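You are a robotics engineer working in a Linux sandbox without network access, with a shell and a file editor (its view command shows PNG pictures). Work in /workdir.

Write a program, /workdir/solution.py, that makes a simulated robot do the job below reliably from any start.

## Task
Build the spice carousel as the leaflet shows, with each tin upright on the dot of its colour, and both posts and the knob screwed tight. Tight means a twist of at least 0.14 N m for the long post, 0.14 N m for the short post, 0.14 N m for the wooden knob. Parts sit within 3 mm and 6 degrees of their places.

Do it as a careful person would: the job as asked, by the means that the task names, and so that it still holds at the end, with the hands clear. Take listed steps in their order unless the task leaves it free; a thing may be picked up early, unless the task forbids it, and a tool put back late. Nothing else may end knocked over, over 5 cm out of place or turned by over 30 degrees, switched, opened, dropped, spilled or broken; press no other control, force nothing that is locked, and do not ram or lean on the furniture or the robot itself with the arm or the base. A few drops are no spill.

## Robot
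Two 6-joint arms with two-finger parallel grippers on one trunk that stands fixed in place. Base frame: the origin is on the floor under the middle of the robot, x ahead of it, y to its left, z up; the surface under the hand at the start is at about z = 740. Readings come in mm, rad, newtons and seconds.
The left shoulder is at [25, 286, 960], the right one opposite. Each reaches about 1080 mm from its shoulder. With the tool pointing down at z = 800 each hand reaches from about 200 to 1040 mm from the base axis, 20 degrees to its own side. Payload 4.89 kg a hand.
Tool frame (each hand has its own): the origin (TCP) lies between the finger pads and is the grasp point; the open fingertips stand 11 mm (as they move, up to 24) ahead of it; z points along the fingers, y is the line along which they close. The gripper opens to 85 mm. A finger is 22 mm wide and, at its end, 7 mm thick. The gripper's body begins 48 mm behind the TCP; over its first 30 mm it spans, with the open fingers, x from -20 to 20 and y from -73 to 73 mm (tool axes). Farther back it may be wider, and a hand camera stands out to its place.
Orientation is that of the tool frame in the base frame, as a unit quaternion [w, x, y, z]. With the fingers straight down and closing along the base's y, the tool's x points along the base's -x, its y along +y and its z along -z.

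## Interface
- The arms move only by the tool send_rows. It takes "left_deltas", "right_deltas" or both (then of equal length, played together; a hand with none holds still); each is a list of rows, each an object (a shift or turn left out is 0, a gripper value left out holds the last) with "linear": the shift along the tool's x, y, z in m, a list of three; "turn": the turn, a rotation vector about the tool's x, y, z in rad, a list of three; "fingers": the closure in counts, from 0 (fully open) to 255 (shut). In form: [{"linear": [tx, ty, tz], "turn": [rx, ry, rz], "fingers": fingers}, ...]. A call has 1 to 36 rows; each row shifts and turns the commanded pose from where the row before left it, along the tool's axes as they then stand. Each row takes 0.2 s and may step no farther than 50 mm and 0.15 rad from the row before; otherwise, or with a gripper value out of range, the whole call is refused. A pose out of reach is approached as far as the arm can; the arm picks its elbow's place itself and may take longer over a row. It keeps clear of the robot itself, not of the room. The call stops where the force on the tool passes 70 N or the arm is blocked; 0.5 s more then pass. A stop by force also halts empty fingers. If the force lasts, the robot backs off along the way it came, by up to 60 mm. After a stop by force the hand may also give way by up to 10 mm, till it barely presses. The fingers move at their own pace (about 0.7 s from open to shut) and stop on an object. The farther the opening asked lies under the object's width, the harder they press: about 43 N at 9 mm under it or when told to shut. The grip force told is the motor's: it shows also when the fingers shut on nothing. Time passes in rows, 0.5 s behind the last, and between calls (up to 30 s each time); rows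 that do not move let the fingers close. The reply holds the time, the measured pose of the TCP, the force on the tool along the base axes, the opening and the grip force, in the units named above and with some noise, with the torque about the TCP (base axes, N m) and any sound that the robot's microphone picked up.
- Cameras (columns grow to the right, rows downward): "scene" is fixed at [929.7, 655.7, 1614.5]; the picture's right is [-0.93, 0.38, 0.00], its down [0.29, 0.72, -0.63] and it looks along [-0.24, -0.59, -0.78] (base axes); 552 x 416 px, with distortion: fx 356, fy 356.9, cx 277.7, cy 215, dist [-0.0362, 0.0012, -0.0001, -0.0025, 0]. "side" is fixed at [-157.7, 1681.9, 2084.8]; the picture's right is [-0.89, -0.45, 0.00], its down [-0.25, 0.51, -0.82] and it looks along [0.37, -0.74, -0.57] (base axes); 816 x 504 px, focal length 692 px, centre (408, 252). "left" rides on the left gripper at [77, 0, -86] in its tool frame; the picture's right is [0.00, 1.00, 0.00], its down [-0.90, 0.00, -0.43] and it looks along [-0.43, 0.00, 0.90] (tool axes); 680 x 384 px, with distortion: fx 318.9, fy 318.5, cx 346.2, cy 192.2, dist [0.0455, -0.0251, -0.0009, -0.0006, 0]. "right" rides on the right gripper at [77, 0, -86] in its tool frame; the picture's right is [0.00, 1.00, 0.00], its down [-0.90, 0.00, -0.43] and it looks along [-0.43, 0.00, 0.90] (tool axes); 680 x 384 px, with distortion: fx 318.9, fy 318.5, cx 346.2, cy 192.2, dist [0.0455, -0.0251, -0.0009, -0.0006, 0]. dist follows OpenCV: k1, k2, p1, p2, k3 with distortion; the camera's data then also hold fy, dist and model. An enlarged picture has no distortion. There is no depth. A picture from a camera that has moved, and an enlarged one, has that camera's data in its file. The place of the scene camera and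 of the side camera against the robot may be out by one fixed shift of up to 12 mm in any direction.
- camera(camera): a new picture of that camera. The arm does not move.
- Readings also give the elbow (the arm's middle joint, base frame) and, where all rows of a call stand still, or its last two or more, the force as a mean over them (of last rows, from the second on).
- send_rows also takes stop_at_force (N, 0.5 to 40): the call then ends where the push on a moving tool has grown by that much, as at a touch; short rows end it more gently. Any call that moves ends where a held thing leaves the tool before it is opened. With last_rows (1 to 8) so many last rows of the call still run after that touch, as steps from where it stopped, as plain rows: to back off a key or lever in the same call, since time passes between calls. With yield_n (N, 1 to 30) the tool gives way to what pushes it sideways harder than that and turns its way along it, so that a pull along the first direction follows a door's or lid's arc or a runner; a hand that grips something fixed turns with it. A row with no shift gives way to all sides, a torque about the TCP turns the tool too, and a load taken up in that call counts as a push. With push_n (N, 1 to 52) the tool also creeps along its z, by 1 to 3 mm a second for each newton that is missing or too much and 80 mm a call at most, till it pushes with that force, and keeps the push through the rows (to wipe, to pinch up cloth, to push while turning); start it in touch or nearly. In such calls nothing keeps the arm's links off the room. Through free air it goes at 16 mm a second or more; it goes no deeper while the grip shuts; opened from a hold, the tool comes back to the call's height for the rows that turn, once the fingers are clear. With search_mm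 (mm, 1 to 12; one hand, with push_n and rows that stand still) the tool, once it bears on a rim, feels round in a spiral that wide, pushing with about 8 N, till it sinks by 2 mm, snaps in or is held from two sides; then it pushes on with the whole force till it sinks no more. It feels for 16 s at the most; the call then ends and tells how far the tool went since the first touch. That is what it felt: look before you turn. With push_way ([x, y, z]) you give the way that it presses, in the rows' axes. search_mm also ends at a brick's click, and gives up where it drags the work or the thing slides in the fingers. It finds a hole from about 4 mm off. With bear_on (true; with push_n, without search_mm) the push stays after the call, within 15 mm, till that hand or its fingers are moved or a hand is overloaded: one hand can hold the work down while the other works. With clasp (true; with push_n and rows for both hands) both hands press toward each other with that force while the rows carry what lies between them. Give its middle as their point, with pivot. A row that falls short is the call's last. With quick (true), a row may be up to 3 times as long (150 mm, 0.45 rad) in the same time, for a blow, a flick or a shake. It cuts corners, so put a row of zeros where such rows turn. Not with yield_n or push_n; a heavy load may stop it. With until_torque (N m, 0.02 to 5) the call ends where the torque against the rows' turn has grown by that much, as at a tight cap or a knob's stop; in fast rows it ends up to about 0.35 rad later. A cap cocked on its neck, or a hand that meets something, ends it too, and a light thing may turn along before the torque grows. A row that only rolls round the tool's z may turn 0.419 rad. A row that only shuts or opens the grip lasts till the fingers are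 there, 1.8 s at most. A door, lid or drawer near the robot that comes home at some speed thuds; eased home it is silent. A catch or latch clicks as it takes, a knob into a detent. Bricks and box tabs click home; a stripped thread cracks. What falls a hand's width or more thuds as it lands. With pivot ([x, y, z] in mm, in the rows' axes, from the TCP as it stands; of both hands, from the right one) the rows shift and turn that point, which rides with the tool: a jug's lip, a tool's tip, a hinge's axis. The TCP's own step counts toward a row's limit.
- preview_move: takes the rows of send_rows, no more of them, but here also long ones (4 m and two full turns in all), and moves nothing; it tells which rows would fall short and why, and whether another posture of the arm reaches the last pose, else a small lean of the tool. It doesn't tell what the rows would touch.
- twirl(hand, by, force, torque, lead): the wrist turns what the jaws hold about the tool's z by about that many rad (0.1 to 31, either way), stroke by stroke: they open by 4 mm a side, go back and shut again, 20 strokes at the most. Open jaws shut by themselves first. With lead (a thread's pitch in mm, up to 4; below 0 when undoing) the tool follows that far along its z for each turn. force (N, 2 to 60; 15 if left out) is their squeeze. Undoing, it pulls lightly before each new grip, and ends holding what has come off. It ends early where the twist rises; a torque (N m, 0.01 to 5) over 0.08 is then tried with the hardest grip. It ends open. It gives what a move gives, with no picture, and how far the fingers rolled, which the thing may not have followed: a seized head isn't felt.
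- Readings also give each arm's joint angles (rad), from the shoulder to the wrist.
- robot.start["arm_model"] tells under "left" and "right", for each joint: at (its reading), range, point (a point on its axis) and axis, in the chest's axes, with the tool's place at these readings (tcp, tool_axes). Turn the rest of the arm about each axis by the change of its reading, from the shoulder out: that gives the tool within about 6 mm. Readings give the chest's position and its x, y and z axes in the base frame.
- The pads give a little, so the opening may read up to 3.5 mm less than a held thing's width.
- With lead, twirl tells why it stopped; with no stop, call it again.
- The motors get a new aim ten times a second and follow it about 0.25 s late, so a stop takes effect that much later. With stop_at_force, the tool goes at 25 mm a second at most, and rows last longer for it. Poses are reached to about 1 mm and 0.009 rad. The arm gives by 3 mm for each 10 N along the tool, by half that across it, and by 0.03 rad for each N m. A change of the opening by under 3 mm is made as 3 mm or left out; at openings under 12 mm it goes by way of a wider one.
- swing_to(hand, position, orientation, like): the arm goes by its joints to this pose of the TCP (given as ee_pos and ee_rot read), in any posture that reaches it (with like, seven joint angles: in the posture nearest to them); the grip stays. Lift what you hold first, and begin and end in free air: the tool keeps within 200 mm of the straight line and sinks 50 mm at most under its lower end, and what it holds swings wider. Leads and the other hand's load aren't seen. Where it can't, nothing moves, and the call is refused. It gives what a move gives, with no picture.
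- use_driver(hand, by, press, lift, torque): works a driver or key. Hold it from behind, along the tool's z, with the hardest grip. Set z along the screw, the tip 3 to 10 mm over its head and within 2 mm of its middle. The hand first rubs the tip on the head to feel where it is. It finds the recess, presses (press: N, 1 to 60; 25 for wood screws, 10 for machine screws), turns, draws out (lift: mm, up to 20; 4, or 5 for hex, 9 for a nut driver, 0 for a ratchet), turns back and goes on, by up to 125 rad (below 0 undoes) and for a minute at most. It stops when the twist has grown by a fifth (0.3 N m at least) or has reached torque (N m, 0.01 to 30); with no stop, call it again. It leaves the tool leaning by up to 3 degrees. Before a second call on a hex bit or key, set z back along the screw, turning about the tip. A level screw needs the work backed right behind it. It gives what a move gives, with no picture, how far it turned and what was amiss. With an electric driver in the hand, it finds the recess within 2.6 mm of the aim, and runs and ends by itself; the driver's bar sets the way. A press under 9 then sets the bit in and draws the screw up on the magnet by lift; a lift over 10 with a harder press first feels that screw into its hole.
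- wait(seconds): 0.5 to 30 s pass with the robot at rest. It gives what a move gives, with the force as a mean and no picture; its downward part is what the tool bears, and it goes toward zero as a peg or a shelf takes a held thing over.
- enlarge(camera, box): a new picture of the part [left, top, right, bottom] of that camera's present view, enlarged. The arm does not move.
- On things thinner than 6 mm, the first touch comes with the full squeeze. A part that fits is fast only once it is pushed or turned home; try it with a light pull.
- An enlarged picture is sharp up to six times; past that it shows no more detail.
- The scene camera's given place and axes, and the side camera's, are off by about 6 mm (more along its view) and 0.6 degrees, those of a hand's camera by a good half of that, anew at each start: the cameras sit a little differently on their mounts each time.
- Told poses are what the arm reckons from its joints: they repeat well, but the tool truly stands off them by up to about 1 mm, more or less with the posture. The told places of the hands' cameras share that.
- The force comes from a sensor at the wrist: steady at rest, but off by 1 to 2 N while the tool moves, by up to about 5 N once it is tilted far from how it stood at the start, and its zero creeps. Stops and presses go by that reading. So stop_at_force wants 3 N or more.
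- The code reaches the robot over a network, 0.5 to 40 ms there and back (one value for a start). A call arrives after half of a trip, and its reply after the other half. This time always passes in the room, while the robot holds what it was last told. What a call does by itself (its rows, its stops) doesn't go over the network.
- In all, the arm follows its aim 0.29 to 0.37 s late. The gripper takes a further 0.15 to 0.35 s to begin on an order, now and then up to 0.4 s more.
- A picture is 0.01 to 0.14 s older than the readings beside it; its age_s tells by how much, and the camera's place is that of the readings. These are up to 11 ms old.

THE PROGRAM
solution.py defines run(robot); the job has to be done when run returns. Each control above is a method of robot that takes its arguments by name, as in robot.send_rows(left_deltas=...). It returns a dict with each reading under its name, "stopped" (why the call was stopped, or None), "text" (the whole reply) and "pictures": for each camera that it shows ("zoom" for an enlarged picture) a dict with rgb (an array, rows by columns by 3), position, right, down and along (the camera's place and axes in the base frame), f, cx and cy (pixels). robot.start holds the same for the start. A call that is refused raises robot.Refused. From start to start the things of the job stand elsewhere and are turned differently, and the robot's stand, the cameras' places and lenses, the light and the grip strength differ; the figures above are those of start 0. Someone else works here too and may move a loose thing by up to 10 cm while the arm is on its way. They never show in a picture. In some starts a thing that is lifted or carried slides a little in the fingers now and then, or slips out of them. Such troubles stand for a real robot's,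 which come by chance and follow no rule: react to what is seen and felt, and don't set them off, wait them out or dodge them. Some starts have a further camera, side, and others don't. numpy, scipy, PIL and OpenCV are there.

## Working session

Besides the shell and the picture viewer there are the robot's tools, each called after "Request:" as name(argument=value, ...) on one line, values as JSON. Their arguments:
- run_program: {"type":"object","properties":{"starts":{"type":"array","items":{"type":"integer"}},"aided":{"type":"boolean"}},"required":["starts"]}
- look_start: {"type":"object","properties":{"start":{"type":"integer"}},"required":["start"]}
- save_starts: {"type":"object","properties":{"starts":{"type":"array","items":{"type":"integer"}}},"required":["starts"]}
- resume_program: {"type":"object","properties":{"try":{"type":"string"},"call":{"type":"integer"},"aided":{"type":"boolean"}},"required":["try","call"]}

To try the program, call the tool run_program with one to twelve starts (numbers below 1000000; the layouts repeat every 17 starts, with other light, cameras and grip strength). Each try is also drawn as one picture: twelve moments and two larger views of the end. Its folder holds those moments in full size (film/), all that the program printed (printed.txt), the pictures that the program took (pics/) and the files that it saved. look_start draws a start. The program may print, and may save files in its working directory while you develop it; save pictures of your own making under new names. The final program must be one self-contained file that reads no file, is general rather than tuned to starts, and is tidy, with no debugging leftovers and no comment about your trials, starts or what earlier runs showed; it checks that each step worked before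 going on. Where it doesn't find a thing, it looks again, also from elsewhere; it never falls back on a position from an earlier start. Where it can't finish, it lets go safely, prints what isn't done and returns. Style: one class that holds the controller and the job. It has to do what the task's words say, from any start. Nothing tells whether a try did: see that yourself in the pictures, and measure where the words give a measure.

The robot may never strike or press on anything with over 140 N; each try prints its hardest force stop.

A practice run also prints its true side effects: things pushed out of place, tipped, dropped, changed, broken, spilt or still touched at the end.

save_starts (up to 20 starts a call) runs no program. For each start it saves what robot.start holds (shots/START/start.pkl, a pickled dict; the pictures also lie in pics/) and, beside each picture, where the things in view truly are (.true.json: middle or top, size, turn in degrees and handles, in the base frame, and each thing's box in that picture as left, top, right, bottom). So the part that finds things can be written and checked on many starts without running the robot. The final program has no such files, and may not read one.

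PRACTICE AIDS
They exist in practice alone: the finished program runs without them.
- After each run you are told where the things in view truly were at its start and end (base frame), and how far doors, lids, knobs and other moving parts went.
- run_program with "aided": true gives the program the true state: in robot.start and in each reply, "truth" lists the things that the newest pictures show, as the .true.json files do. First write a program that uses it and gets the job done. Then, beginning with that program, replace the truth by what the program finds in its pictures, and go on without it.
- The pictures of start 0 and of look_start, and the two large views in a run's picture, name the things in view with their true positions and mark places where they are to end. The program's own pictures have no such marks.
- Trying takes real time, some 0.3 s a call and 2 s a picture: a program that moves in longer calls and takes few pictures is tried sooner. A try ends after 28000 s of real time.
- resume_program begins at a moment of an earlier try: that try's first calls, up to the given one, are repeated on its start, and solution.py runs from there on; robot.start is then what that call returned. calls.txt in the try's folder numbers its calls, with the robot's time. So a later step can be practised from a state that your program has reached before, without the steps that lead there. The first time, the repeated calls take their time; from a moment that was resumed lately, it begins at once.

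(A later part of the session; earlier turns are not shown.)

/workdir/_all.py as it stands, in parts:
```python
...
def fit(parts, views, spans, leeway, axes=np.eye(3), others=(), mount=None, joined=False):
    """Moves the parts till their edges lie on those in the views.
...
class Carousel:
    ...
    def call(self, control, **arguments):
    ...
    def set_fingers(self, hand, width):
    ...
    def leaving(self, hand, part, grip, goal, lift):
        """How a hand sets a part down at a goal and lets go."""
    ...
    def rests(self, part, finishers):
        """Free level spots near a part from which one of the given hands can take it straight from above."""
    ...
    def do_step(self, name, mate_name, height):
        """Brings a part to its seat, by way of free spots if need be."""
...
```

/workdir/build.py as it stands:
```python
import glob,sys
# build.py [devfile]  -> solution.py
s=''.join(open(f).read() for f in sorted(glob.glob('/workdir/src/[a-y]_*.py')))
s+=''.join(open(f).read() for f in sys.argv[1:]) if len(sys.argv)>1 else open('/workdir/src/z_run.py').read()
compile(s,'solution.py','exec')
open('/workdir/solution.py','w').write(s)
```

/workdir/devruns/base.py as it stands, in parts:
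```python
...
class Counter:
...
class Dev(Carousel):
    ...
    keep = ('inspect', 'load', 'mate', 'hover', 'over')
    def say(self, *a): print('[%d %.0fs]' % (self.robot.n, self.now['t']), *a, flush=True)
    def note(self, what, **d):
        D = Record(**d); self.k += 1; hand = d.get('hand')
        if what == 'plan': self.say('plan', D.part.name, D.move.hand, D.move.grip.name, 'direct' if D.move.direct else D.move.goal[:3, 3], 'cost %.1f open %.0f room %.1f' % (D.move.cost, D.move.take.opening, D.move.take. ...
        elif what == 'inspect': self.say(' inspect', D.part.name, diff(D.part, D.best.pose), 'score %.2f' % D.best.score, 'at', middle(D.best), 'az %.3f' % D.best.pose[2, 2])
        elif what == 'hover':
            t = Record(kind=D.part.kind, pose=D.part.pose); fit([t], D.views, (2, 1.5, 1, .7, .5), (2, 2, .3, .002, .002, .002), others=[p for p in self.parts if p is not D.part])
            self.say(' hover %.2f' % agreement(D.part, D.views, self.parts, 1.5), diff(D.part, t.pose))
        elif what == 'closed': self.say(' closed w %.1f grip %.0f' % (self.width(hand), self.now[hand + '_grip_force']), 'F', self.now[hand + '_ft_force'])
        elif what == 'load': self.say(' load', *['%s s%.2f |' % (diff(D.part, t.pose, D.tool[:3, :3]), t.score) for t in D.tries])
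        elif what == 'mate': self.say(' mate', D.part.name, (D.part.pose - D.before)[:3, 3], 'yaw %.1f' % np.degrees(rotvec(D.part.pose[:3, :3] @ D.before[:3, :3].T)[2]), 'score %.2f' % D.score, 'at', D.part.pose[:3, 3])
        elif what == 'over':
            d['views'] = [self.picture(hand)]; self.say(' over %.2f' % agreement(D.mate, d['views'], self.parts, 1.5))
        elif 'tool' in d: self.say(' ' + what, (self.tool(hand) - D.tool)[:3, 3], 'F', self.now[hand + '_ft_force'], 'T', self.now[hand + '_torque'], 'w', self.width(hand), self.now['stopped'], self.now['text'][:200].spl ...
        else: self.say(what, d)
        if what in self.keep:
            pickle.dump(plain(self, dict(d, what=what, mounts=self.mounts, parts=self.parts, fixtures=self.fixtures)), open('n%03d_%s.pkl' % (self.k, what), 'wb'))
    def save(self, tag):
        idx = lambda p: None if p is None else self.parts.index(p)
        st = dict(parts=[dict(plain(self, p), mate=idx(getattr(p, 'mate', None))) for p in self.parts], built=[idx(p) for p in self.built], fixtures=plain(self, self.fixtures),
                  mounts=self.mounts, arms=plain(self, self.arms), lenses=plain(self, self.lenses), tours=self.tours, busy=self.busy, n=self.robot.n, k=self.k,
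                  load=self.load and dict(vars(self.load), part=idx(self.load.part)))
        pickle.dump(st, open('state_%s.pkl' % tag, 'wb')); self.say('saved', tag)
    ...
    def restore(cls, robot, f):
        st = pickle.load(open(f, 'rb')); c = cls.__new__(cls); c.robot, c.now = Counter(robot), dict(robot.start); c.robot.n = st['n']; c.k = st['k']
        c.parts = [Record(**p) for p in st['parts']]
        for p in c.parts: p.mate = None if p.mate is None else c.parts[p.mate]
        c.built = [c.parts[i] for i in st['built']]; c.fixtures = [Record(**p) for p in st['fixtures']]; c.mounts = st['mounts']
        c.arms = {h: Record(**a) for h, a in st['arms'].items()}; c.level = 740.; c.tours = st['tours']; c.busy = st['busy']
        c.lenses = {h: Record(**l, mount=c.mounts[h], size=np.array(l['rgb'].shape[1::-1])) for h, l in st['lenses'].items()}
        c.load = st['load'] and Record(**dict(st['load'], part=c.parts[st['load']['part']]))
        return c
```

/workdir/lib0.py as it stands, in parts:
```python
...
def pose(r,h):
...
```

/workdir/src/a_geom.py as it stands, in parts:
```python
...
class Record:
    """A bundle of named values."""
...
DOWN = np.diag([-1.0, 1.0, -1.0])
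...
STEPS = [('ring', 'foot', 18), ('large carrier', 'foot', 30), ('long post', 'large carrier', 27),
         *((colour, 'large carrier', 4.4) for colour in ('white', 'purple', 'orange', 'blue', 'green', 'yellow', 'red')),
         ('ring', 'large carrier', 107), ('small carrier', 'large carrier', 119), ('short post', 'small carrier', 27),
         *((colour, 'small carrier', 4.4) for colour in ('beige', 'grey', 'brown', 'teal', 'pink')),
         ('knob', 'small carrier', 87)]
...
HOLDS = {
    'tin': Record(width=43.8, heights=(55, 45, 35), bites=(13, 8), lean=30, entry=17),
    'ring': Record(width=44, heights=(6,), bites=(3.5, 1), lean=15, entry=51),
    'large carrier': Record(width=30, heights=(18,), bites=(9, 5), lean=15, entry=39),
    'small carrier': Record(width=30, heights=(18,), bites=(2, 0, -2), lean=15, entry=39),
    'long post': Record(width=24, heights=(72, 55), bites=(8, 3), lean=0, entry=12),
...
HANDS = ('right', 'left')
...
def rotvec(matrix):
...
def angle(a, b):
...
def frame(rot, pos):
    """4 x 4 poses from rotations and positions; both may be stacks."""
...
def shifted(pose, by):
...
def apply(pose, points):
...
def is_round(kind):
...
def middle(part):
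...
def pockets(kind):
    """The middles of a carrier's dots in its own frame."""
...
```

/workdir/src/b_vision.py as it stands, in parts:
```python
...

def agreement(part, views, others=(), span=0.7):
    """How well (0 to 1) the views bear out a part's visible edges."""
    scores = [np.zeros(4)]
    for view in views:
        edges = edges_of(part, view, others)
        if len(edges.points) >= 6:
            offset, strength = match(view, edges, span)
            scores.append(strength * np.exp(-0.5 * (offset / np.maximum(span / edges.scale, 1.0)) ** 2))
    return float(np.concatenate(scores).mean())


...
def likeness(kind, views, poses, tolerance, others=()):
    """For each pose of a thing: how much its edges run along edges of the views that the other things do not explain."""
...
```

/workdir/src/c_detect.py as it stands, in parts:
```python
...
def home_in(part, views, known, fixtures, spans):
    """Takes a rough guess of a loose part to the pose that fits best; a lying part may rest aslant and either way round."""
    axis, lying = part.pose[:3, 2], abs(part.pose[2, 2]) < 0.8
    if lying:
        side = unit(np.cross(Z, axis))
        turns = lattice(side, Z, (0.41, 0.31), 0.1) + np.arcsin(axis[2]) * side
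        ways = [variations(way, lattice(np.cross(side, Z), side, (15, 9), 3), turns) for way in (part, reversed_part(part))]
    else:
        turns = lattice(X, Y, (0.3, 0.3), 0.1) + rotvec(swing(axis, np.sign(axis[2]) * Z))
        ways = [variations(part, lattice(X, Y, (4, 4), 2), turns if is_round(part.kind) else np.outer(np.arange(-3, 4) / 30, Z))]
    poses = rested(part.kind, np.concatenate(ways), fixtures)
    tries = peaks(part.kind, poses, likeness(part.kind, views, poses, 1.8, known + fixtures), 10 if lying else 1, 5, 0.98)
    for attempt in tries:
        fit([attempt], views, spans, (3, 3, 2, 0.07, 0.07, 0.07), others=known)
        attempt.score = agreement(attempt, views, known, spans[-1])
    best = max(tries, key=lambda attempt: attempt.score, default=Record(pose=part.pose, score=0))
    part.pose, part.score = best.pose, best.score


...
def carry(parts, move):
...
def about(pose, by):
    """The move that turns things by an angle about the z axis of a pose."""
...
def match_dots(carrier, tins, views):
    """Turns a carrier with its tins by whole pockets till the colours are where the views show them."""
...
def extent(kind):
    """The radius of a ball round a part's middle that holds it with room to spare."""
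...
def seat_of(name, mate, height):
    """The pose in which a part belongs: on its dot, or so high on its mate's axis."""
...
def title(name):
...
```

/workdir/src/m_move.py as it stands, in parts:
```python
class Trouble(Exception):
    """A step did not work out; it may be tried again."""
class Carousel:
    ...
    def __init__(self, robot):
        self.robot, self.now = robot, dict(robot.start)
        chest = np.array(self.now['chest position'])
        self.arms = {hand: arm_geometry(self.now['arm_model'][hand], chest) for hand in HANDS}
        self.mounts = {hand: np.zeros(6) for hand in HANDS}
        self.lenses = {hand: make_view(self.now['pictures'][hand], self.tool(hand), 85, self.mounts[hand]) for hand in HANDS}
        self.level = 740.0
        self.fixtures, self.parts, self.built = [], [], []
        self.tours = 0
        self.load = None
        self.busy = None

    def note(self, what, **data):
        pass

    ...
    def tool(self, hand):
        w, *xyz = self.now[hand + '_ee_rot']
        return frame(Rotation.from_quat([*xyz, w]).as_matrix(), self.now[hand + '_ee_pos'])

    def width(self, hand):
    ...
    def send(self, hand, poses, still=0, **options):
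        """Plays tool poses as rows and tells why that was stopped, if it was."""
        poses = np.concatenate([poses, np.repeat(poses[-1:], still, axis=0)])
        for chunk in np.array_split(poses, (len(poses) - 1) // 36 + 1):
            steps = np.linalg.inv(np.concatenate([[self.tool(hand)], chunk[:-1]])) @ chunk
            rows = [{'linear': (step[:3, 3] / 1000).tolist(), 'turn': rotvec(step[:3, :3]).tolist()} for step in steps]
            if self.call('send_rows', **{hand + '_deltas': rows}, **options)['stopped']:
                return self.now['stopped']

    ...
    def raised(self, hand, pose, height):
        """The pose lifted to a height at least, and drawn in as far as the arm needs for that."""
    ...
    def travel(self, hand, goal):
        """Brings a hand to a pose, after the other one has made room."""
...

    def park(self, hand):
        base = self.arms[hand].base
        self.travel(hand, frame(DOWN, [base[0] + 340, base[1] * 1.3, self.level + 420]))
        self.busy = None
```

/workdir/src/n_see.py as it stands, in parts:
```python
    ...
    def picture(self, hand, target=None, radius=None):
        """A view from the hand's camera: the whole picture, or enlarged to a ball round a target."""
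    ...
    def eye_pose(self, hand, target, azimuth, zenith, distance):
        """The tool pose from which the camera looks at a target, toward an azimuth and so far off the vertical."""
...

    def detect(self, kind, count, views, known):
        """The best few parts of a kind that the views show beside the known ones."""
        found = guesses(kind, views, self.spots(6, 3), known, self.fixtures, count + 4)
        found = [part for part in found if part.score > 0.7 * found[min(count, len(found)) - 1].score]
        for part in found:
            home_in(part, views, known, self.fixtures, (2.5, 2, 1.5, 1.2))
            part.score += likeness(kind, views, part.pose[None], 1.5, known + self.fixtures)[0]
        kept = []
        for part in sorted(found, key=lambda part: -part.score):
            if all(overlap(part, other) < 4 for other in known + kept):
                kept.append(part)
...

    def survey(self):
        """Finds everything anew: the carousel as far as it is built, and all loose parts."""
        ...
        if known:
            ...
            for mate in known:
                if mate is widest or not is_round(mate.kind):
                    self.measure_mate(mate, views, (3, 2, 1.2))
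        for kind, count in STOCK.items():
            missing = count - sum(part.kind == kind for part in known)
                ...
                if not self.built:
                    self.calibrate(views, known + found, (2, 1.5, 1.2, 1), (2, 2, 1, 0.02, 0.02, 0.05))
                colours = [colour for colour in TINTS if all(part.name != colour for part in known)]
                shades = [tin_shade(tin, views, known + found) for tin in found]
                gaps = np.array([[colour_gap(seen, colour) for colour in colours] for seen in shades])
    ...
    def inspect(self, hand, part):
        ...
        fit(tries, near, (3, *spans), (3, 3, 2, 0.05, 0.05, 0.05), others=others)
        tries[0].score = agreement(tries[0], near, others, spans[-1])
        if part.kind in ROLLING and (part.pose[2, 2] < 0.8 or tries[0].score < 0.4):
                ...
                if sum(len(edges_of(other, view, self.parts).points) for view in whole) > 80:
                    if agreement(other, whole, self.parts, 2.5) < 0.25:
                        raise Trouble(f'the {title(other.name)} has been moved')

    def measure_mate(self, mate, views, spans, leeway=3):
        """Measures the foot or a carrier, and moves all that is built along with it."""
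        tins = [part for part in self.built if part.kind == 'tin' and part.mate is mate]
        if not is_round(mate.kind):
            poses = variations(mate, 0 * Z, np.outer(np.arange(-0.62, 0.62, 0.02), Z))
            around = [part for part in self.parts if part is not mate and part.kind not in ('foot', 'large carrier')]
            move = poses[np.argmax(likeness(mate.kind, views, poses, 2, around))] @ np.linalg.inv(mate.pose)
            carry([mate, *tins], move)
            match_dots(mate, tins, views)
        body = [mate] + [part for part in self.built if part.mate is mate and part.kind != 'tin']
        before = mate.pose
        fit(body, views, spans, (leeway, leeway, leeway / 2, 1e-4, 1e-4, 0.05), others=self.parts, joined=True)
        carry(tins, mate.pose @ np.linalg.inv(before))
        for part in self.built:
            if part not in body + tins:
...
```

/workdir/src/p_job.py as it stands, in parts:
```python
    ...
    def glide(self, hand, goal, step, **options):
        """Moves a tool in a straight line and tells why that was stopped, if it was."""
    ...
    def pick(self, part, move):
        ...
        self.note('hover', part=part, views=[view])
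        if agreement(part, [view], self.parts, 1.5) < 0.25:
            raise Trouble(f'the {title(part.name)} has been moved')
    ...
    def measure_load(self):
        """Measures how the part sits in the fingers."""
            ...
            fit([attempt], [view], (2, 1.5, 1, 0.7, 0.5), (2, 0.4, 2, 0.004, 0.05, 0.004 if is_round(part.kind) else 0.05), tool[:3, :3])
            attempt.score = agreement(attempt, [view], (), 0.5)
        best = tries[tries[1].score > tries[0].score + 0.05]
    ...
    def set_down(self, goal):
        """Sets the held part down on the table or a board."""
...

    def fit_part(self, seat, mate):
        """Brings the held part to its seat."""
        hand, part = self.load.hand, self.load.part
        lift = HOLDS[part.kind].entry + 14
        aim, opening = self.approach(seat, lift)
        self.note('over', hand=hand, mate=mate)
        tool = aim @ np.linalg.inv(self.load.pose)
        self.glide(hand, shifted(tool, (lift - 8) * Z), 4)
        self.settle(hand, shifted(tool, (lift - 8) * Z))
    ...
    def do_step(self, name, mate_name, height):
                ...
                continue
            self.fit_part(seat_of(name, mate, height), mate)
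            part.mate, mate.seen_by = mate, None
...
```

View /workdir/m1.png

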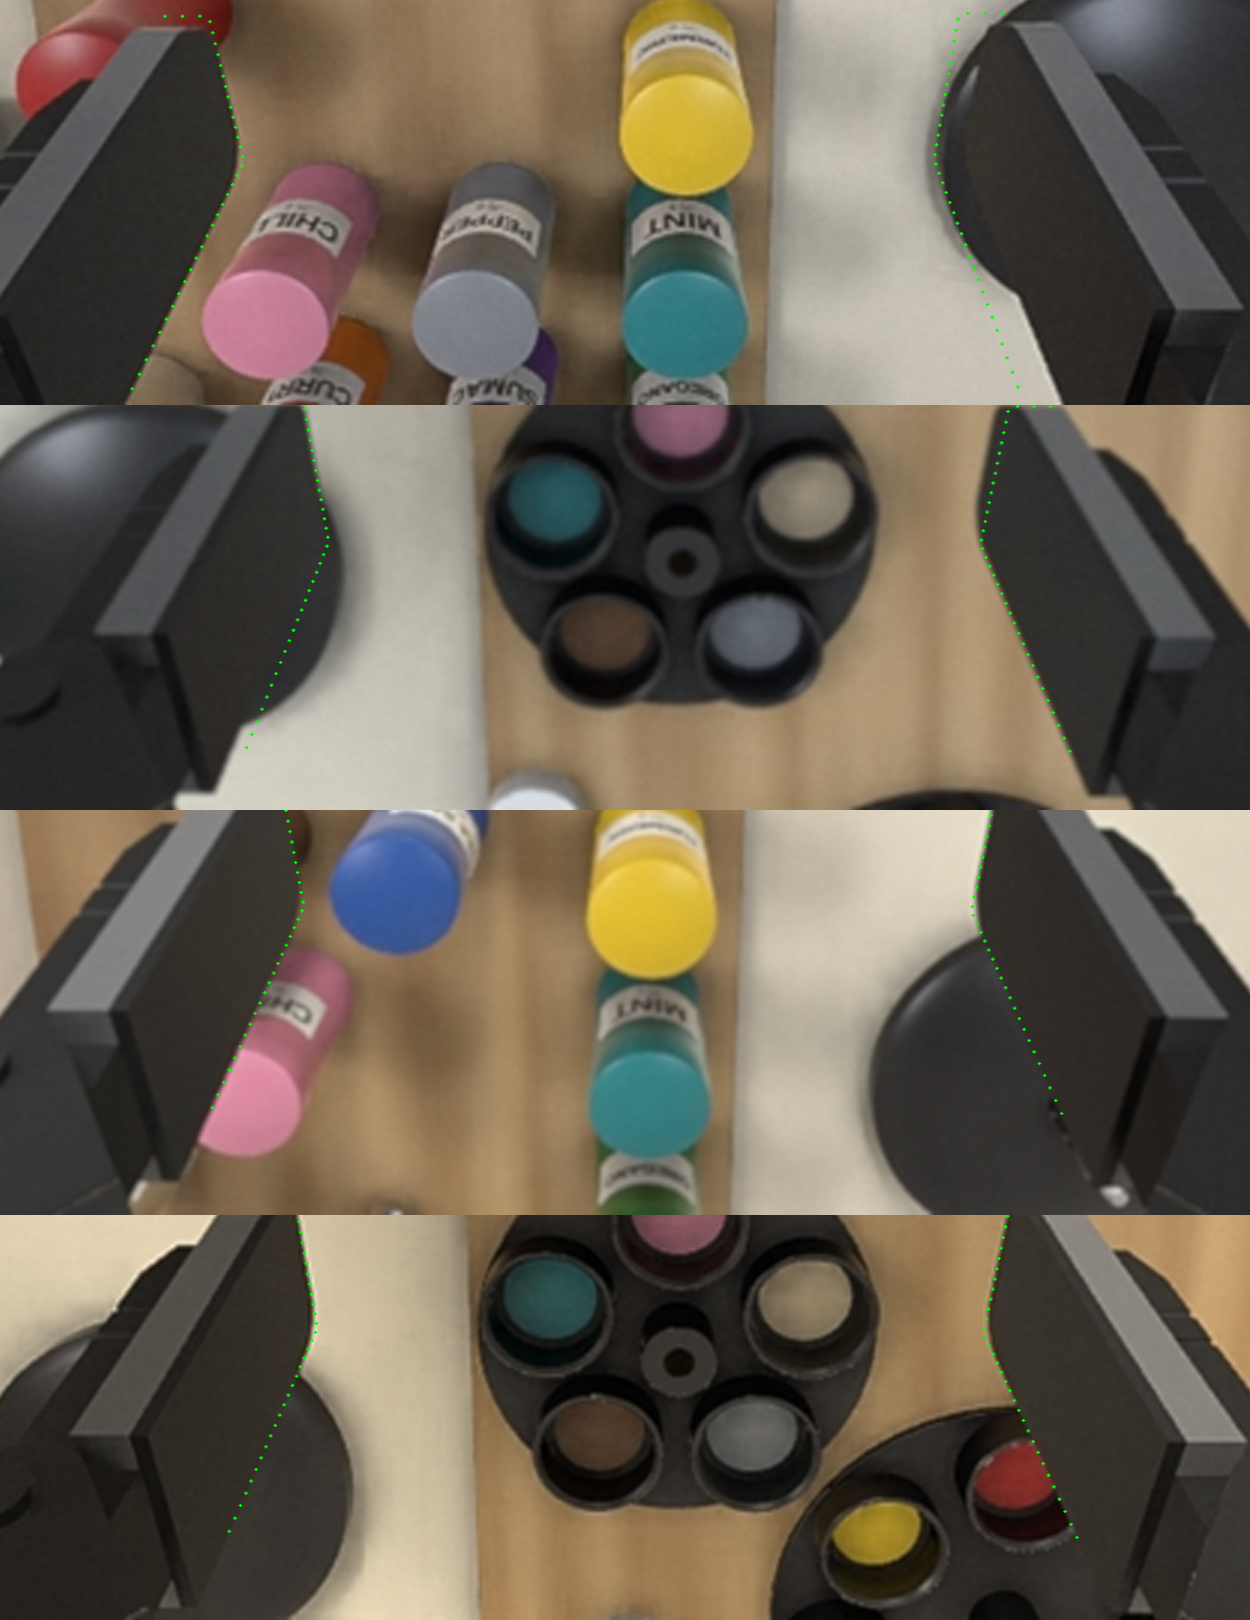

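```bash
cd /workdir && python - <<'E'
f='/workdir/src/m_move.py'; s=open(f).read()
s=s.replace("""        self.lenses =""","""        self.offsets = {hand: np.eye(4) for hand in HANDS}
        self.lenses =""")
s=s.replace("""        w, *xyz = self.now[hand + '_ee_rot']
        return frame(Rotation.from_quat([*xyz, w]).as_matrix(), self.now[hand + '_ee_pos'])
""","""        \"\"\"The pose of the point between the fingers.\"\"\"
        w, *xyz = self.now[hand + '_ee_rot']
        return frame(Rotation.from_quat([*xyz, w]).as_matrix(), self.now[hand + '_ee_pos']) @ self.offsets[hand]
""")
s=s.replace("""            steps = np.linalg.inv(np.concatenate([[self.tool(hand)], chunk[:-1]])) @ chunk
""","""            told = np.concatenate([[self.tool(hand)], chunk]) @ np.linalg.inv(self.offsets[hand])
            steps = np.linalg.inv(told[:-1]) @ told[1:]
""")
open(f,'w').write(s)
f='/workdir/src/n_see.py'; s=open(f).read()
s=s.replace("""    def detect(self""","""    def find_fingers(self, views):
        \"\"\"Measures where each hand's fingers are against its told tool point.\"\"\"
        for hand in HANDS:
            shifts = []
            for view in views:
                if view.mount is self.mounts[hand]:
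                    fingers, unmasked = Record(kind='fingers', pose=view.tool), Record(**{**vars(view), 'tool': np.eye(4)})
                    fit([fingers], [unmasked], (4, 3, 2, 1.5, 1, 0.7), (4, 4, 4, 1e-4, 1e-4, 1e-4))
                    shifts.append(apply(np.linalg.inv(view.tool), fingers.pose[:3, 3]))
            self.offsets[hand] = shifted(self.offsets[hand], np.clip(np.median(shifts, 0), -2.5, 2.5))

    def detect(self""")
s=s.replace("""(2, 2, 1, 0.02, 0.02, 0.05))
""","""(2, 2, 1, 0.02, 0.02, 0.05))
                    self.find_fingers(views)
""")
open(f,'w').write(s)
f='/workdir/devruns/base.py'; s=open(f).read()
s=s.replace("""    def say(self, *a): print('[%d %.0fs]' % (self.robot.n, self.now['t']), *a, flush=True)""","""    def say(self, *a): print('[%d %.0fs]' % (self.robot.n, self.now['t']), *a, file=open('log.txt', 'a'), flush=True)""")
s=s.replace("mounts=self.mounts, arms=","mounts=self.mounts, offsets=self.offsets, arms=").replace("c.mounts = st['mounts']","c.mounts = st['mounts']; c.offsets = st['offsets']")
s=s.replace("""self.now['stopped'], self.now['text'][:200].split('\\nt:')[0] if what != 'insert' else '')""","""(self.now['stopped'] or '')[:90])""")
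open(f,'w').write(s)
E
cat > devruns/r1.py <<'E'
class Stop(Exception): pass
class D2(Dev):
    def screw(self, tool):
        self.note('screw', hand=self.load.hand, tool=tool); self.tool_goal = tool; self.save('s'); pickle.dump(tool, open('tool.pkl', 'wb')); raise Stop
def run(robot):
    c = D2(Counter(robot))
    c.survey(); c.save('0')
    c.say(c.mounts, [c.offsets[h][:3, 3] for h in HANDS])
    try:
        for i, step in enumerate(STEPS[:3]):
            c.do_step(*step); c.save(str(i + 1))
    except Stop: pass
E
python build.py devruns/base.py devruns/r1.py && echo ok
```

```text
ok
```

Request:
run_program(starts=[0])

```text
start 0: the program crashed; ended at 189 s after 87 calls; force stops 0; side effects: none; picture: runs/012_start0/film.png
truly, at the start (base frame, mm): carousel foot middle [690.0, 4.0, 775.0], turned -131.0 degrees; bearing ring middle [870.0, 39.0, 746.0], turned -153.0 degrees; red spice tin middle [549.0, -250.0, 775.0], turned 27.0 degrees; yellow spice tin middle [658.0, -169.0, 784.0], turned -90.0 degrees; green spice tin middle [796.0, -167.0, 784.0], turned 110.0 degrees; blue spice tin middle [555.0, -354.0, 775.0], turned 165.0 degrees; orange spice tin middle [874.0, -240.0, 784.0], turned 128.0 degrees; purple spice tin middle [816.0, -330.0, 784.0], turned 6.0 degrees; white spice tin middle [656.0, -456.0, 779.0], turned -56.0 degrees; large carrier middle [924.0, 364.0, 762.0], turned -86.0 degrees; bearing ring middle [554.0, 415.0, 746.0], turned 172.0 degrees; pink spice tin middle [732.0, -317.0, 784.0], turned -90.0 degrees; teal spice tin middle [732.0, -169.0, 784.0], turned -90.0 degrees; brown spice tin middle [644.0, -275.0, 784.0], turned 91.0 degrees; grey spice tin middle [732.0, -243.0, 784.0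], turned -90.0 degrees; beige spice tin middle [751.0, -414.0, 784.0], turned 129.0 degrees
truly, at the end (base frame, mm): carousel foot middle [709.0, 56.0, 775.0], turned -131.0 degrees; bearing ring middle [690.0, 4.0, 764.0], turned -162.0 degrees; red spice tin middle [549.0, -250.0, 775.0], turned 27.0 degrees; yellow spice tin middle [658.0, -169.0, 784.0], turned -90.0 degrees; green spice tin middle [796.0, -167.0, 784.0], turned 110.0 degrees; blue spice tin middle [555.0, -354.0, 775.0], turned 165.0 degrees; orange spice tin middle [874.0, -240.0, 784.0], turned 128.0 degrees; purple spice tin middle [816.0, -330.0, 784.0], turned 6.0 degrees; white spice tin middle [656.0, -456.0, 779.0], turned -56.0 degrees; large carrier middle [924.0, 364.0, 762.0], turned -86.0 degrees; bearing ring middle [554.0, 415.0, 746.0], turned 172.0 degrees; pink spice tin middle [732.0, -317.0, 784.0], turned -90.0 degrees; teal spice tin middle [732.0, -169.0, 784.0], turned -90.0 degrees; brown spice tin middle [644.0, -275.0, 784.0], turned 91.0 degrees; grey spice tin middle [732.0, -243.0, 784.0], turned -90.0 degrees; beige spice tin middle [751.0, -414.0, 784.0], turned 129.0 degrees
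Traceback (most recent call last):
  File "solution.py", line 1492, in run
    c.do_step(*step); c.save(str(i + 1))
    ~~~~~~~~~^^^^^^^
  File "solution.py", line 1409, in do_step
    self.check_mate(move.hand, mate)
    ~~~~~~~~~~~~~~~^^^^^^^^^^^^^^^^^
  File "solution.py", line 1395, in check_mate
    raise Trouble(f'the {mate.kind} is not where it was')
<run_path>.Trouble: the foot is not where it was
```

```bash
cd /workdir && cat runs/012_start0/log.txt
```

```text
[47 90s] saved 0
[47 90s] {'right': array([ 2.04, -1.88,  4.74, -0.  ,  0.  , -0.  ]), 'left': array([ 0.75, -0.05,  3.71,  0.01, -0.  ,  0.01])} [array([ 0.51,  0.14, -0.33]), array([ 1.6 , -1.35,  0.16])]
[47 90s] plan ring left (0, 6, 1) direct cost 5.9 open 62 room 16.3
[53 128s]  mate foot [-0.12  0.03 -0.58] yaw -0.0 score 0.70 at [688.93   2.5  738.89]
[59 138s]  inspect ring [-0.5 -0.9 -1.5] 0.3deg score 0.74 at [868.83  37.05 744.96] az 1.000
[59 138s] plan ring left (0, 6, 1) direct cost 5.7 open 62 room 11.9
[62 142s]  hover 0.86 [-0.  -0.1  0.2] 0.0deg
[67 152s]  closed w 42.3 grip 36 F [0.1, 0.5, 0.2]
[69 154s]  load [ 0.3  0.  -1.4] 1.7deg s0.75 | [ 0.1  0.  -1.1] 1.2deg s0.75 |
[71 159s]  load [-0.2 -0.4  0.1] 0.1deg s0.83 | [-0.4 -0.4  0.4] 0.2deg s0.82 |
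[72 159s]  over 0.10
[78 174s]  insert [-0.17 -0.29  1.05] F [0.3, -0.7, 0.2] T [0.02, 0.08, 0.02] w 42.3 stopped in row 20 (left hand): the force on the tool changed by as much as was asked; the 
[80 179s] saved 1
[80 179s] plan large carrier left (0, 18, 5) direct cost 4.9 open 48 room 9.0
[87 189s]  mate foot [-0.19  0.4  -0.93] yaw -0.0 score 0.06 at [688.73   2.9  737.97]
```

```bash
cd /workdir
python - <<'E'
f='/workdir/src/m_move.py'; s=open(f).read()
a=s.index("    def park(self")
s=s[:a]+'''    def park(self, hand):
        """Draws a hand back to its own side, from where its camera watches the carousel."""
        base = self.arms[hand].base
        pose = frame(DOWN, [base[0] + 340, base[1] * 1.3, self.level + 420])
        if self.built:
            ray = middle(self.built[0]) - pose[:3, 3] - 70 * Z
            pose = self.eye_pose(hand, middle(self.built[0]), np.arctan2(ray[1], ray[0]), angle(ray, -Z), np.linalg.norm(ray))
        self.travel(hand, pose)
        self.busy = None
'''
open(f,'w').write(s)

f='/workdir/src/n_see.py'; s=open(f).read()
a=s.index("    def measure_mate(self")
s=s[:a]+'''    def group(self, mate):
        """A carrier or the foot, and the parts that were fitted to it, other than carriers."""
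        return [mate] + [part for part in self.built if part.mate is mate and is_round(part.kind)]

    def find_turn(self, mate, views):
        """Finds how far a carrier has turned with its tins."""
        group = self.group(mate)
        tins, around = [part for part in group if part.kind == 'tin'], [part for part in self.parts if part not in self.built]
        moves = np.array([about(mate.pose, by) for by in np.linspace(-1, 1, 61) * np.pi / len(pockets(mate.kind))])
        scores = sum(likeness(part.kind, views, moves @ part.pose, 2, around) * (3 if part is mate else 1) for part in [mate, *tins])
        carry(group, moves[np.argmax(scores)])
        match_dots(mate, tins, views)

    def measure_mate(self, mate, views, spans, leeway=3):
        """Measures the foot or a carrier, moves all that is built along with it, and tells how well the views agree."""
        group, before = self.group(mate), mate.pose
        fit(group, views, spans, (leeway, leeway, leeway / 2, 1e-4, 1e-4, leeway / 60), others=self.parts, joined=True)
        carry([part for part in self.built if part not in group], frame(np.eye(3), (mate.pose - before)[:3, 3]))
        return agreement(group, views, self.parts, spans[-1])
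'''
s=s.replace("""                if mate is widest or not is_round(mate.kind):
                    self.measure_mate(mate, views, (3, 2, 1.2))
""","""                if not is_round(mate.kind):
                    self.find_turn(mate, views)
                if mate is widest or not is_round(mate.kind):
                    self.measure_mate(mate, views, (3, 2, 1.2))
                mate.seen_by = None
""")
s=s.replace("agreement(tries[0], near","agreement(tries, near").replace("agreement(other, whole","agreement([other], whole")
open(f,'w').write(s)

f='/workdir/src/b_vision.py'; s=open(f).read()
s=s.replace('''def agreement(part, views, others=(), span=0.7):
    """How well (0 to 1) the views bear out a part's visible edges."""
    scores = [np.zeros(4)]
    for view in views:''','''def agreement(parts, views, others=(), span=0.7):
    """How well (0 to 1) the views bear out the parts' visible edges."""
    scores = [np.zeros(4)]
    for part, view in product(parts, views):''')
open(f,'w').write(s)
f='/workdir/src/c_detect.py'; s=open(f).read()
s=s.replace("agreement(attempt, views","agreement([attempt], views")
open(f,'w').write(s)

f='/workdir/src/p_job.py'; s=open(f).read()
s=s.replace("agreement(part, [view]","agreement([part], [view]").replace("agreement(attempt, [view]","agreement([attempt], [view]")
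s=s.replace("""        self.note('over', hand=hand, mate=mate)
        tool = aim @ np.linalg.inv(self.load.pose)
""","""        tool = shifted(aim @ np.linalg.inv(self.load.pose), self.recheck(mate, height) - seat[:3, 3])
""").replace("def fit_part(self, seat, mate):","def fit_part(self, mate, height):").replace("""        lift = HOLDS[part.kind].entry + 14
""","""        seat, lift = seat_of(part.name, mate, height), HOLDS[part.kind].entry + 14
""").replace("self.fit_part(seat_of(name, mate, height), mate)","self.fit_part(mate, height)")
s=s.replace("""    def fit_part(""","""    def recheck(self, mate, height):
        \"\"\"Where the held part's seat is now. A carrier blocks its own hand's view, so the other hand watches.\"\"\"
        hand, part, before = self.load.hand, self.load.part, mate.pose
        seat = seat_of(part.name, mate, height)
        if is_round(part.kind):
            view = self.picture(hand)
            score = self.measure_mate(mate, [view], (2, 1.5, 1, 0.7), 1)
            seat = seat_of(part.name, mate, height)
        else:
            view = self.picture(HANDS[1 - HANDS.index(hand)], middle(mate), extent(mate.kind))
            score = self.measure_mate(mate, [view], (4, 3, 2, 1.5), 2)
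        self.note('mate', part=mate, before=before, score=score, views=[view])
        if score < 0.3 or np.linalg.norm((mate.pose - before)[:2, 3]) > 6:
            raise Trouble(f'the {mate.kind} has been moved')
        return seat[:3, 3]

    def fit_part(""")
s=s.replace("""        before = mate.pose
        score = self.measure_mate(mate, near,""","""        before = mate.pose
        if not is_round(mate.kind):
            self.find_turn(mate, near)
        score = self.measure_mate(mate, near,""")
s+='''
    def put_away(self):
        """Sets down what a hand still holds."""
        load = self.load
        self.glide(load.hand, self.raised(load.hand, self.tool(load.hand), self.tool(load.hand)[2, 3] + 60), 8)
        self.measure_load()
        grip = Record(pose=np.linalg.inv(load.pose), width=load.width)
        for _, spot in self.rests(load.part, [load.hand]):
            goal = frame(np.eye(3), spot)
            if np.isfinite(self.leaving(load.hand, load.part, grip, goal, 30).cost):
                return self.set_down(goal)
        raise Trouble(f'there is no free spot for the {title(load.part.name)}')

    def persist(self, step):
        """Does a step; after trouble it frees the hands, finds everything anew and tries again."""
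        for _ in range(6):
            try:
                if self.load:
                    self.put_away()
                if self.unsure:
                    self.survey()
                    self.unsure = False
                return self.do_step(*step)
            except Trouble as trouble:
                self.note('trouble', why=str(trouble))
                self.unsure, last = True, trouble
        raise last
'''
open(f,'w').write(s)
f='/workdir/src/m_move.py'; s=open(f).read()
s=s.replace("        self.busy = None\n\n    def note","        self.busy = None\n        self.unsure = True\n\n    def note")
open(f,'w').write(s)
f='/workdir/devruns/base.py'; s=open(f).read()
s=s.replace("agreement(D.part,","agreement([D.part],").replace("c.busy = st['busy']","c.busy = st['busy']; c.unsure = False")
s=s.replace("""        elif what == 'over':
            d['views'] = [self.picture(hand)]; self.say(' over %.2f' % agreement(D.mate, d['views'], self.parts, 1.5))
""","")
open(f,'w').write(s)
E
cat > devruns/r1.py <<'E'
class Stop(Exception): pass
class D2(Dev):
    def screw(self, tool):
        self.note('screw', hand=self.load.hand, tool=tool); self.save('s'); pickle.dump(tool, open('tool.pkl', 'wb')); raise Stop
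def run(robot):
    c = D2(Counter(robot))
    try:
        for i, step in enumerate(STEPS[:3]):
            c.persist(step); c.save(str(i + 1))
    except Stop: pass
E
python build.py devruns/base.py devruns/r1.py && echo ok
```

```text
ok
```

Request:
run_program(starts=[0])

```text
start 0: the program ran to its end; ended at 297 s after 145 calls; force stops 0; side effects: sc post0 is still touched; picture: runs/013_start0/film.png
truly, at the start (base frame, mm): carousel foot middle [690.0, 4.0, 775.0], turned -131.0 degrees; bearing ring middle [870.0, 39.0, 746.0], turned -153.0 degrees; red spice tin middle [549.0, -250.0, 775.0], turned 27.0 degrees; yellow spice tin middle [658.0, -169.0, 784.0], turned -90.0 degrees; green spice tin middle [796.0, -167.0, 784.0], turned 110.0 degrees; blue spice tin middle [555.0, -354.0, 775.0], turned 165.0 degrees; orange spice tin middle [874.0, -240.0, 784.0], turned 128.0 degrees; purple spice tin middle [816.0, -330.0, 784.0], turned 6.0 degrees; white spice tin middle [656.0, -456.0, 779.0], turned -56.0 degrees; large carrier middle [924.0, 364.0, 762.0], turned -86.0 degrees; bearing ring middle [554.0, 415.0, 746.0], turned 172.0 degrees; pink spice tin middle [732.0, -317.0, 784.0], turned -90.0 degrees; teal spice tin middle [732.0, -169.0, 784.0], turned -90.0 degrees; brown spice tin middle [644.0, -275.0, 784.0], turned 91.0 degrees; grey spice tin middle [732.0, -243.0, 784.0], turned -90.0 degrees; beige spice tin middle [751.0, -414.0, 784.0], turned 129.0 degrees
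truly, at the end (base frame, mm): carousel foot middle [690.0, 4.0, 775.0], turned -131.0 degrees; bearing ring middle [690.0, 4.0, 764.0], turned -162.0 degrees; red spice tin middle [549.0, -250.0, 775.0], turned 27.0 degrees; yellow spice tin middle [658.0, -169.0, 784.0], turned -90.0 degrees; green spice tin middle [796.0, -167.0, 784.0], turned 110.0 degrees; blue spice tin middle [555.0, -354.0, 775.0], turned 165.0 degrees; orange spice tin middle [874.0, -240.0, 784.0], turned 128.0 degrees; purple spice tin middle [816.0, -330.0, 784.0], turned 7.0 degrees; white spice tin middle [656.0, -456.0, 779.0], turned -56.0 degrees; large carrier middle [691.0, 4.0, 783.0], turned -120.0 degrees; bearing ring middle [554.0, 415.0, 746.0], turned 172.0 degrees; pink spice tin middle [732.0, -317.0, 784.0], turned -90.0 degrees; teal spice tin middle [732.0, -169.0, 784.0], turned -90.0 degrees; brown spice tin middle [644.0, -275.0, 784.0], turned 91.0 degrees; grey spice tin middle [732.0, -243.0, 784.0], turned -90.0 degrees; beige spice tin middle [751.0, -414.0, 784.0], turned 129.0 degrees
```

```bash
cd /workdir && cat runs/013_start0/log.txt
```

```text
[47 90s] plan ring left (0, 6, 1) direct cost 5.9 open 62 room 16.9
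[53 129s]  mate foot [-0.17 -0.01 -0.74] yaw -0.0 score 0.70 at [688.91   2.55 738.95]
[59 138s]  inspect ring [-0.2 -1.  -1.8] 0.5deg score 0.73 at [868.86  37.05 744.83] az 1.000
[59 138s] plan ring left (0, 6, 1) direct cost 5.7 open 62 room 11.5
[62 143s]  hover 0.86 [-0.1 -0.1  0.2] 0.0deg
[67 152s]  closed w 42.3 grip 35 F [0.0, 0.5, 0.2]
[69 155s]  load [ 0.3 -0.1 -1.5] 1.7deg s0.74 | [ 0.1 -0.1 -1.3] 1.6deg s0.74 |
[71 159s]  load [-0.3 -0.4 -0.1] 0.0deg s0.81 | [-0.5 -0.4  0.2] 0.6deg s0.81 |
[72 159s]  mate foot [-0.28  0.08  0.22] yaw -0.0 score 0.77 at [688.63   2.62 739.17]
[78 174s]  insert [ 0.13 -0.39  0.95] F [-2.6, 1.4, 0.5] T [0.02, 0.05, 0.03] w 42.3 stopped in row 18 (left hand): the force on the tool changed by as much as was asked; the 
[80 179s] saved 1
[80 179s] plan large carrier left (0, 18, 5) direct cost 4.9 open 48 room 9.0
[87 189s]  mate foot [ 0.27 -0.03 -0.19] yaw 0.0 score 0.78 at [688.9    2.6  738.98]
[93 199s]  inspect large carrier [-0.2  0.1 -0.4] 0.1deg score 0.82 at [922.81 362.74 761.1 ] az 1.000
[93 199s] plan large carrier left (0, 18, 5) direct cost 4.4 open 48 room 9.0
[96 204s]  hover 0.88 [ 0.  -0.3  0. ] 0.0deg
[101 213s]  closed w 30.1 grip 43 F [0.2, 0.5, -0.1]
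[103 216s]  load [-0.1  0.2  0.1] 0.1deg s0.83 | [-0.1  0.2  0.1] 0.1deg s0.83 |
[105 223s]  load [-0.2 -0.6 -0.3] 0.1deg s0.80 | [-0.2 -0.6 -0.3] 0.1deg s0.80 |
[106 223s]  mate foot [0.52 2.38 0.46] yaw -0.0 score 0.58 at [689.43   4.98 739.44]
[112 236s]  insert [-0.03  0.09  0.36] F [0.7, 0.9, -2.6] T [-0.13, 0.07, 0.03] w 30.1 stopped in row 16 (left hand): the force on the tool changed by as much as was asked; the 
[114 241s] saved 2
[114 241s] plan long post right (0, 72, 3) direct cost 4.2 open 42 room 10.8
[121 258s]  mate large carrier [1.56 1.66 0.2 ] yaw -0.0 score 0.76 at [690.52   4.31 769.55]
[127 267s]  inspect long post [ 0.4 -0.2  0.5] 0.1deg score 0.54 at [ 887.81 -179.91  816.91] az 1.000
[127 267s] plan long post right (0, 72, 3) direct cost 3.7 open 42 room 10.8
[130 271s]  hover 0.65 [-0.3 -0.1  0. ] 0.0deg
[135 281s]  closed w 24.1 grip 43 F [0.3, 0.4, -0.2]
[137 283s]  load [-0.1  0.2  0.2] 0.7deg s0.60 | [-3.2  0.   6.9] 3.7deg s0.47 |
[139 288s]  load [ 0.2 -0.2  0.3] 0.0deg s0.68 | [-3.1 -0.1 11.8] 11.5deg s0.44 |
[140 288s]  mate large carrier [ 0.19 -0.1  -0.06] yaw 0.0 score 0.72 at [690.71   4.22 769.49]
[145 296s]  insert [-0.44 -0.23  6.45] F [-0.8, -0.3, 0.1] T [0.01, 0.0, -0.01] w 24.1 stopped in row 11 (right hand): the force on the tool changed by as much as was asked; the
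[145 296s]  screw [-0.44 -0.23  6.45] F [-0.8, -0.3, 0.1] T [0.01, 0.0, -0.01] w 24.1 stopped in row 11 (right hand): the force on the tool changed by as much as was asked; the
[145 296s] saved s
```

```bash
cd /workdir && cat > devruns/r2.py <<'E'
def run(robot):
    c = Dev.restore(robot, '/workdir/runs/013_start0/state_s.pkl'); tool = pickle.load(open('/workdir/runs/013_start0/tool.pkl', 'rb')); h = 'right'
    for k in range(8):
        r = c.call('twirl', hand=h, by=6.3, lead=1.25, force=15, torque=0.2)
        c.note('twirl', hand=h, tool=tool); c.say(r['text'].split('\nt:')[0], '|', [l for l in r['text'].split('\n')[1:] if not l.startswith(('left', 'right', 'chest', 't:'))], r['right_joint angles'][-1], [k for k in r if k not in robot.start])
        if r['stopped']: break
    c.picture(h)
E
python build.py devruns/base.py devruns/r2.py && tail -2 runs/013_start0/calls.txt
```

```text
144 293.9 s send_rows
145 296.5 s send_rows
```

Request:
resume_program(try="013_start0", call=145)

```text
start 0: the program ran to its end; ended at 392 s after 4 calls; force stops 0; side effects: none; picture: runs/014_start0/film.png
truly, at the start (base frame, mm): carousel foot middle [690.0, 4.0, 775.0], turned -131.0 degrees; bearing ring middle [870.0, 39.0, 746.0], turned -153.0 degrees; red spice tin middle [549.0, -250.0, 775.0], turned 27.0 degrees; yellow spice tin middle [658.0, -169.0, 784.0], turned -90.0 degrees; green spice tin middle [796.0, -167.0, 784.0], turned 110.0 degrees; blue spice tin middle [555.0, -354.0, 775.0], turned 165.0 degrees; orange spice tin middle [874.0, -240.0, 784.0], turned 128.0 degrees; purple spice tin middle [816.0, -330.0, 784.0], turned 6.0 degrees; white spice tin middle [656.0, -456.0, 779.0], turned -56.0 degrees;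 large carrier middle [924.0, 364.0, 762.0], turned -86.0 degrees; bearing ring middle [554.0, 415.0, 746.0], turned 172.0 degrees; pink spice tin middle [732.0, -317.0, 784.0], turned -90.0 degrees; teal spice tin middle [732.0, -169.0, 784.0], turned -90.0 degrees; brown spice tin middle [644.0, -275.0, 784.0], turned 91.0 degrees; grey spice tin middle [732.0, -243.0, 784.0], turned -90.0 degrees; beige spice tin middle [751.0, -414.0, 784.0], turned 129.0 degrees
truly, at the end (base frame, mm): carousel foot middle [690.0, 4.0, 775.0], turned -131.0 degrees; bearing ring middle [690.0, 4.0, 764.0], turned -162.0 degrees; red spice tin middle [549.0, -250.0, 775.0], turned 27.0 degrees; yellow spice tin middle [658.0, -169.0, 784.0], turned -90.0 degrees; green spice tin middle [796.0, -167.0, 784.0], turned 110.0 degrees; blue spice tin middle [555.0, -354.0, 775.0], turned 165.0 degrees; orange spice tin middle [874.0, -240.0, 784.0], turned 128.0 degrees; purple spice tin middle [816.0, -330.0, 784.0], turned 7.0 degrees; white spice tin middle [656.0, -456.0, 779.0], turned -56.0 degrees; large carrier middle [691.0, 4.0, 783.0], turned -120.0 degrees; bearing ring middle [554.0, 415.0, 746.0], turned 172.0 degrees; pink spice tin middle [732.0, -317.0, 784.0], turned -90.0 degrees; teal spice tin middle [732.0, -169.0, 784.0], turned -90.0 degrees; brown spice tin middle [644.0, -275.0, 784.0], turned 91.0 degrees; grey spice tin middle [732.0, -243.0, 784.0], turned -90.0 degrees; beige spice tin middle [751.0, -414.0, 784.0], turned 129.0 degrees
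```

```bash
cd /workdir && cat runs/014*/log.txt
```

```text
[146 326s]  twirl [-0.94 -0.62  5.45] F [0.1, -0.4, -0.7] T [0.05, 0.01, 0.0] w 35.7 
[146 326s] t: 325.5
left_ee_pos: [452.8, 448.4, 1191.8]
left_ee_rot: [0.206, 0.499, 0.833, -0.122]
left_ft_force: [0.8, 0.9, -1.8]
left_mean force: [0.71, 0.96, -1.6]
left_torque: [-0.22, -0.01, -0.03]
left_width: 44.4
left_grip_force: 0.1
left_joint angles: [-0.738, -0.36, 0.0, 1.773, 1.29, 1.103, -1.848]
left_elbow: [-46.0, 314.1, 1357.9]
right_ee_pos: [690.3, 3.7, 895.3]
right_ee_rot: [0.002, -0.226, 0.974, 0.008]
right_ft_force: [0.1, -0.4, -0.7]
right_mean force: [0.23, -0.05, -0.57]
right_torque: [0.05, 0.01, 0.0]
right_width: 35.7
right_grip_force: 0.1
right_joint angles: [0.41, 0.721, 0.0, 1.223, 1.951, 1.557, -0.045]
right_elbow: [314.1, -302.0, 1279.0]
chest position: [-0.1, -0.1, 960.1]
chest axes: [[1.0, 0.0, 0.0], [0.0, 1.0, 0.0], [0.0, 0.0, 1.0]]
fingers rolled: 6.301
strokes: 4 | ['fingers rolled: 6.301', 'strokes: 4'] -0.045 ['left_mean force', 'right_mean force', 'fingers rolled', 'strokes']
[147 355s]  twirl [-0.65 -0.4   4.15] F [-0.1, 0.5, -0.2] T [-0.08, -0.02, -0.01] w 35.7 
[147 355s] t: 355.0
left_ee_pos: [452.8, 448.4, 1191.8]
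left_ee_rot: [0.206, 0.499, 0.833, -0.122]
left_ft_force: [0.4, 0.9, -1.2]
left_mean force: [0.59, 0.78, -1.36]
left_torque: [-0.18, -0.03, -0.02]
left_width: 44.4
left_grip_force: 0.0
left_joint angles: [-0.738, -0.36, 0.0, 1.773, 1.29, 1.103, -1.848]
left_elbow: [-46.0, 314.1, 1357.9]
right_ee_pos: [690.6, 3.9, 894.0]
right_ee_rot: [0.0, -0.214, 0.977, 0.013]
right_ft_force: [-0.1, 0.5, -0.2]
right_mean force: [0.05, 0.13, -0.34]
right_torque: [-0.08, -0.02, -0.01]
right_width: 35.7
right_grip_force: 0.1
right_joint angles: [0.407, 0.723, 0.0, 1.223, 1.95, 1.545, -0.026]
right_elbow: [315.1, -303.1, 1279.0]
chest position: [-0.1, -0.1, 960.1]
chest axes: [[1.0, 0.0, 0.0], [0.0, 1.0, 0.0], [0.0, 0.0, 1.0]]
fingers rolled: 6.301
strokes: 4 | ['fingers rolled: 6.301', 'strokes: 4'] -0.026 ['left_mean force', 'right_mean force', 'fingers rolled', 'strokes']
[148 392s]  twirl [-1.13 -1.04  3.25] F [0.1, -0.2, -0.3] T [0.01, 0.01, -0.01] w 35.7 the twist at the wrist rose to the torque asked for
[148 392s] t: 391.6
left_ee_pos: [452.8, 448.4, 1191.8]
left_ee_rot: [0.206, 0.499, 0.833, -0.122]
left_ft_force: [0.6, 1.2, -1.3]
left_mean force: [0.65, 0.85, -1.35]
left_torque: [-0.23, 0.0, -0.03]
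left_width: 44.4
left_grip_force: 0.0
left_joint angles: [-0.738, -0.36, 0.0, 1.773, 1.288, 1.103, -1.848]
left_elbow: [-46.0, 314.1, 1357.9]
right_ee_pos: [690.1, 3.3, 893.1]
right_ee_rot: [0.001, -0.25, 0.968, 0.015]
right_ft_force: [0.1, -0.2, -0.3]
right_mean force: [-0.13, -0.36, -0.1]
right_torque: [0.01, 0.01, -0.01]
right_width: 35.7
right_grip_force: 0.0
right_joint angles: [0.405, 0.719, 0.0, 1.232, 1.96, 1.543, -0.101]
right_elbow: [315.1, -302.9, 1280.0]
chest position: [-0.1, -0.1, 960.1]
chest axes: [[1.0, 0.0, 0.0], [0.0, 1.0, 0.0], [0.0, 0.0, 1.0]]
fingers rolled: 5.777
strokes: 5
stopped: the twist at the wrist rose to the torque asked for | ['fingers rolled: 5.777', 'strokes: 5', 'stopped: the twist at the wrist rose to the torque asked for'] -0.101 ['left_mean force', 'right_mean force', 'fingers rolled', 'strokes']
```

```bash
cd /workdir && cat > devruns/r2.py <<'E'
def run(robot):
    c = Dev.restore(robot, '/workdir/runs/013_start0/state_s.pkl'); tool = pickle.load(open('/workdir/runs/013_start0/tool.pkl', 'rb')); h = 'right'
    r = c.call('twirl', hand=h, by=31, lead=1.25, force=15, torque=0.2)
    c.note('twirl', hand=h, tool=tool); c.say(r['fingers rolled'], r['strokes'])
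    part = c.load.part; mate = c.built[-1]; seat = seat_of('long post', mate, 27)
    v = c.picture(h, middle(part), 80); t = Record(kind=part.kind, pose=seat)
    fit([t], [v], (4, 3, 2, 1, .7), (.3, .3, 5, .001, .001, .001)); c.say('post', (t.pose - seat)[:3, 3], agreement([t], [v]))
    c.set_fingers(h, 13)
    t0 = c.tool(h); tz0 = c.call('wait', seconds=1)[h + '_torque'][2]
    for k in range(40):
        r = c.call('send_rows', right_deltas=[{'turn': [0, 0, 0.02]}, {}, {}])
        c.say('%.3f' % rotvec((np.linalg.inv(t0) @ c.tool(h))[:3, :3])[2], r[h + '_torque'], r[h + '_ft_force'], r['stopped'], r['text'].split('\n')[-1][:60] if 'chest' not in r['text'].split('\n')[-1] else '')
E
python build.py devruns/base.py devruns/r2.py
```

```text
(no output)
```

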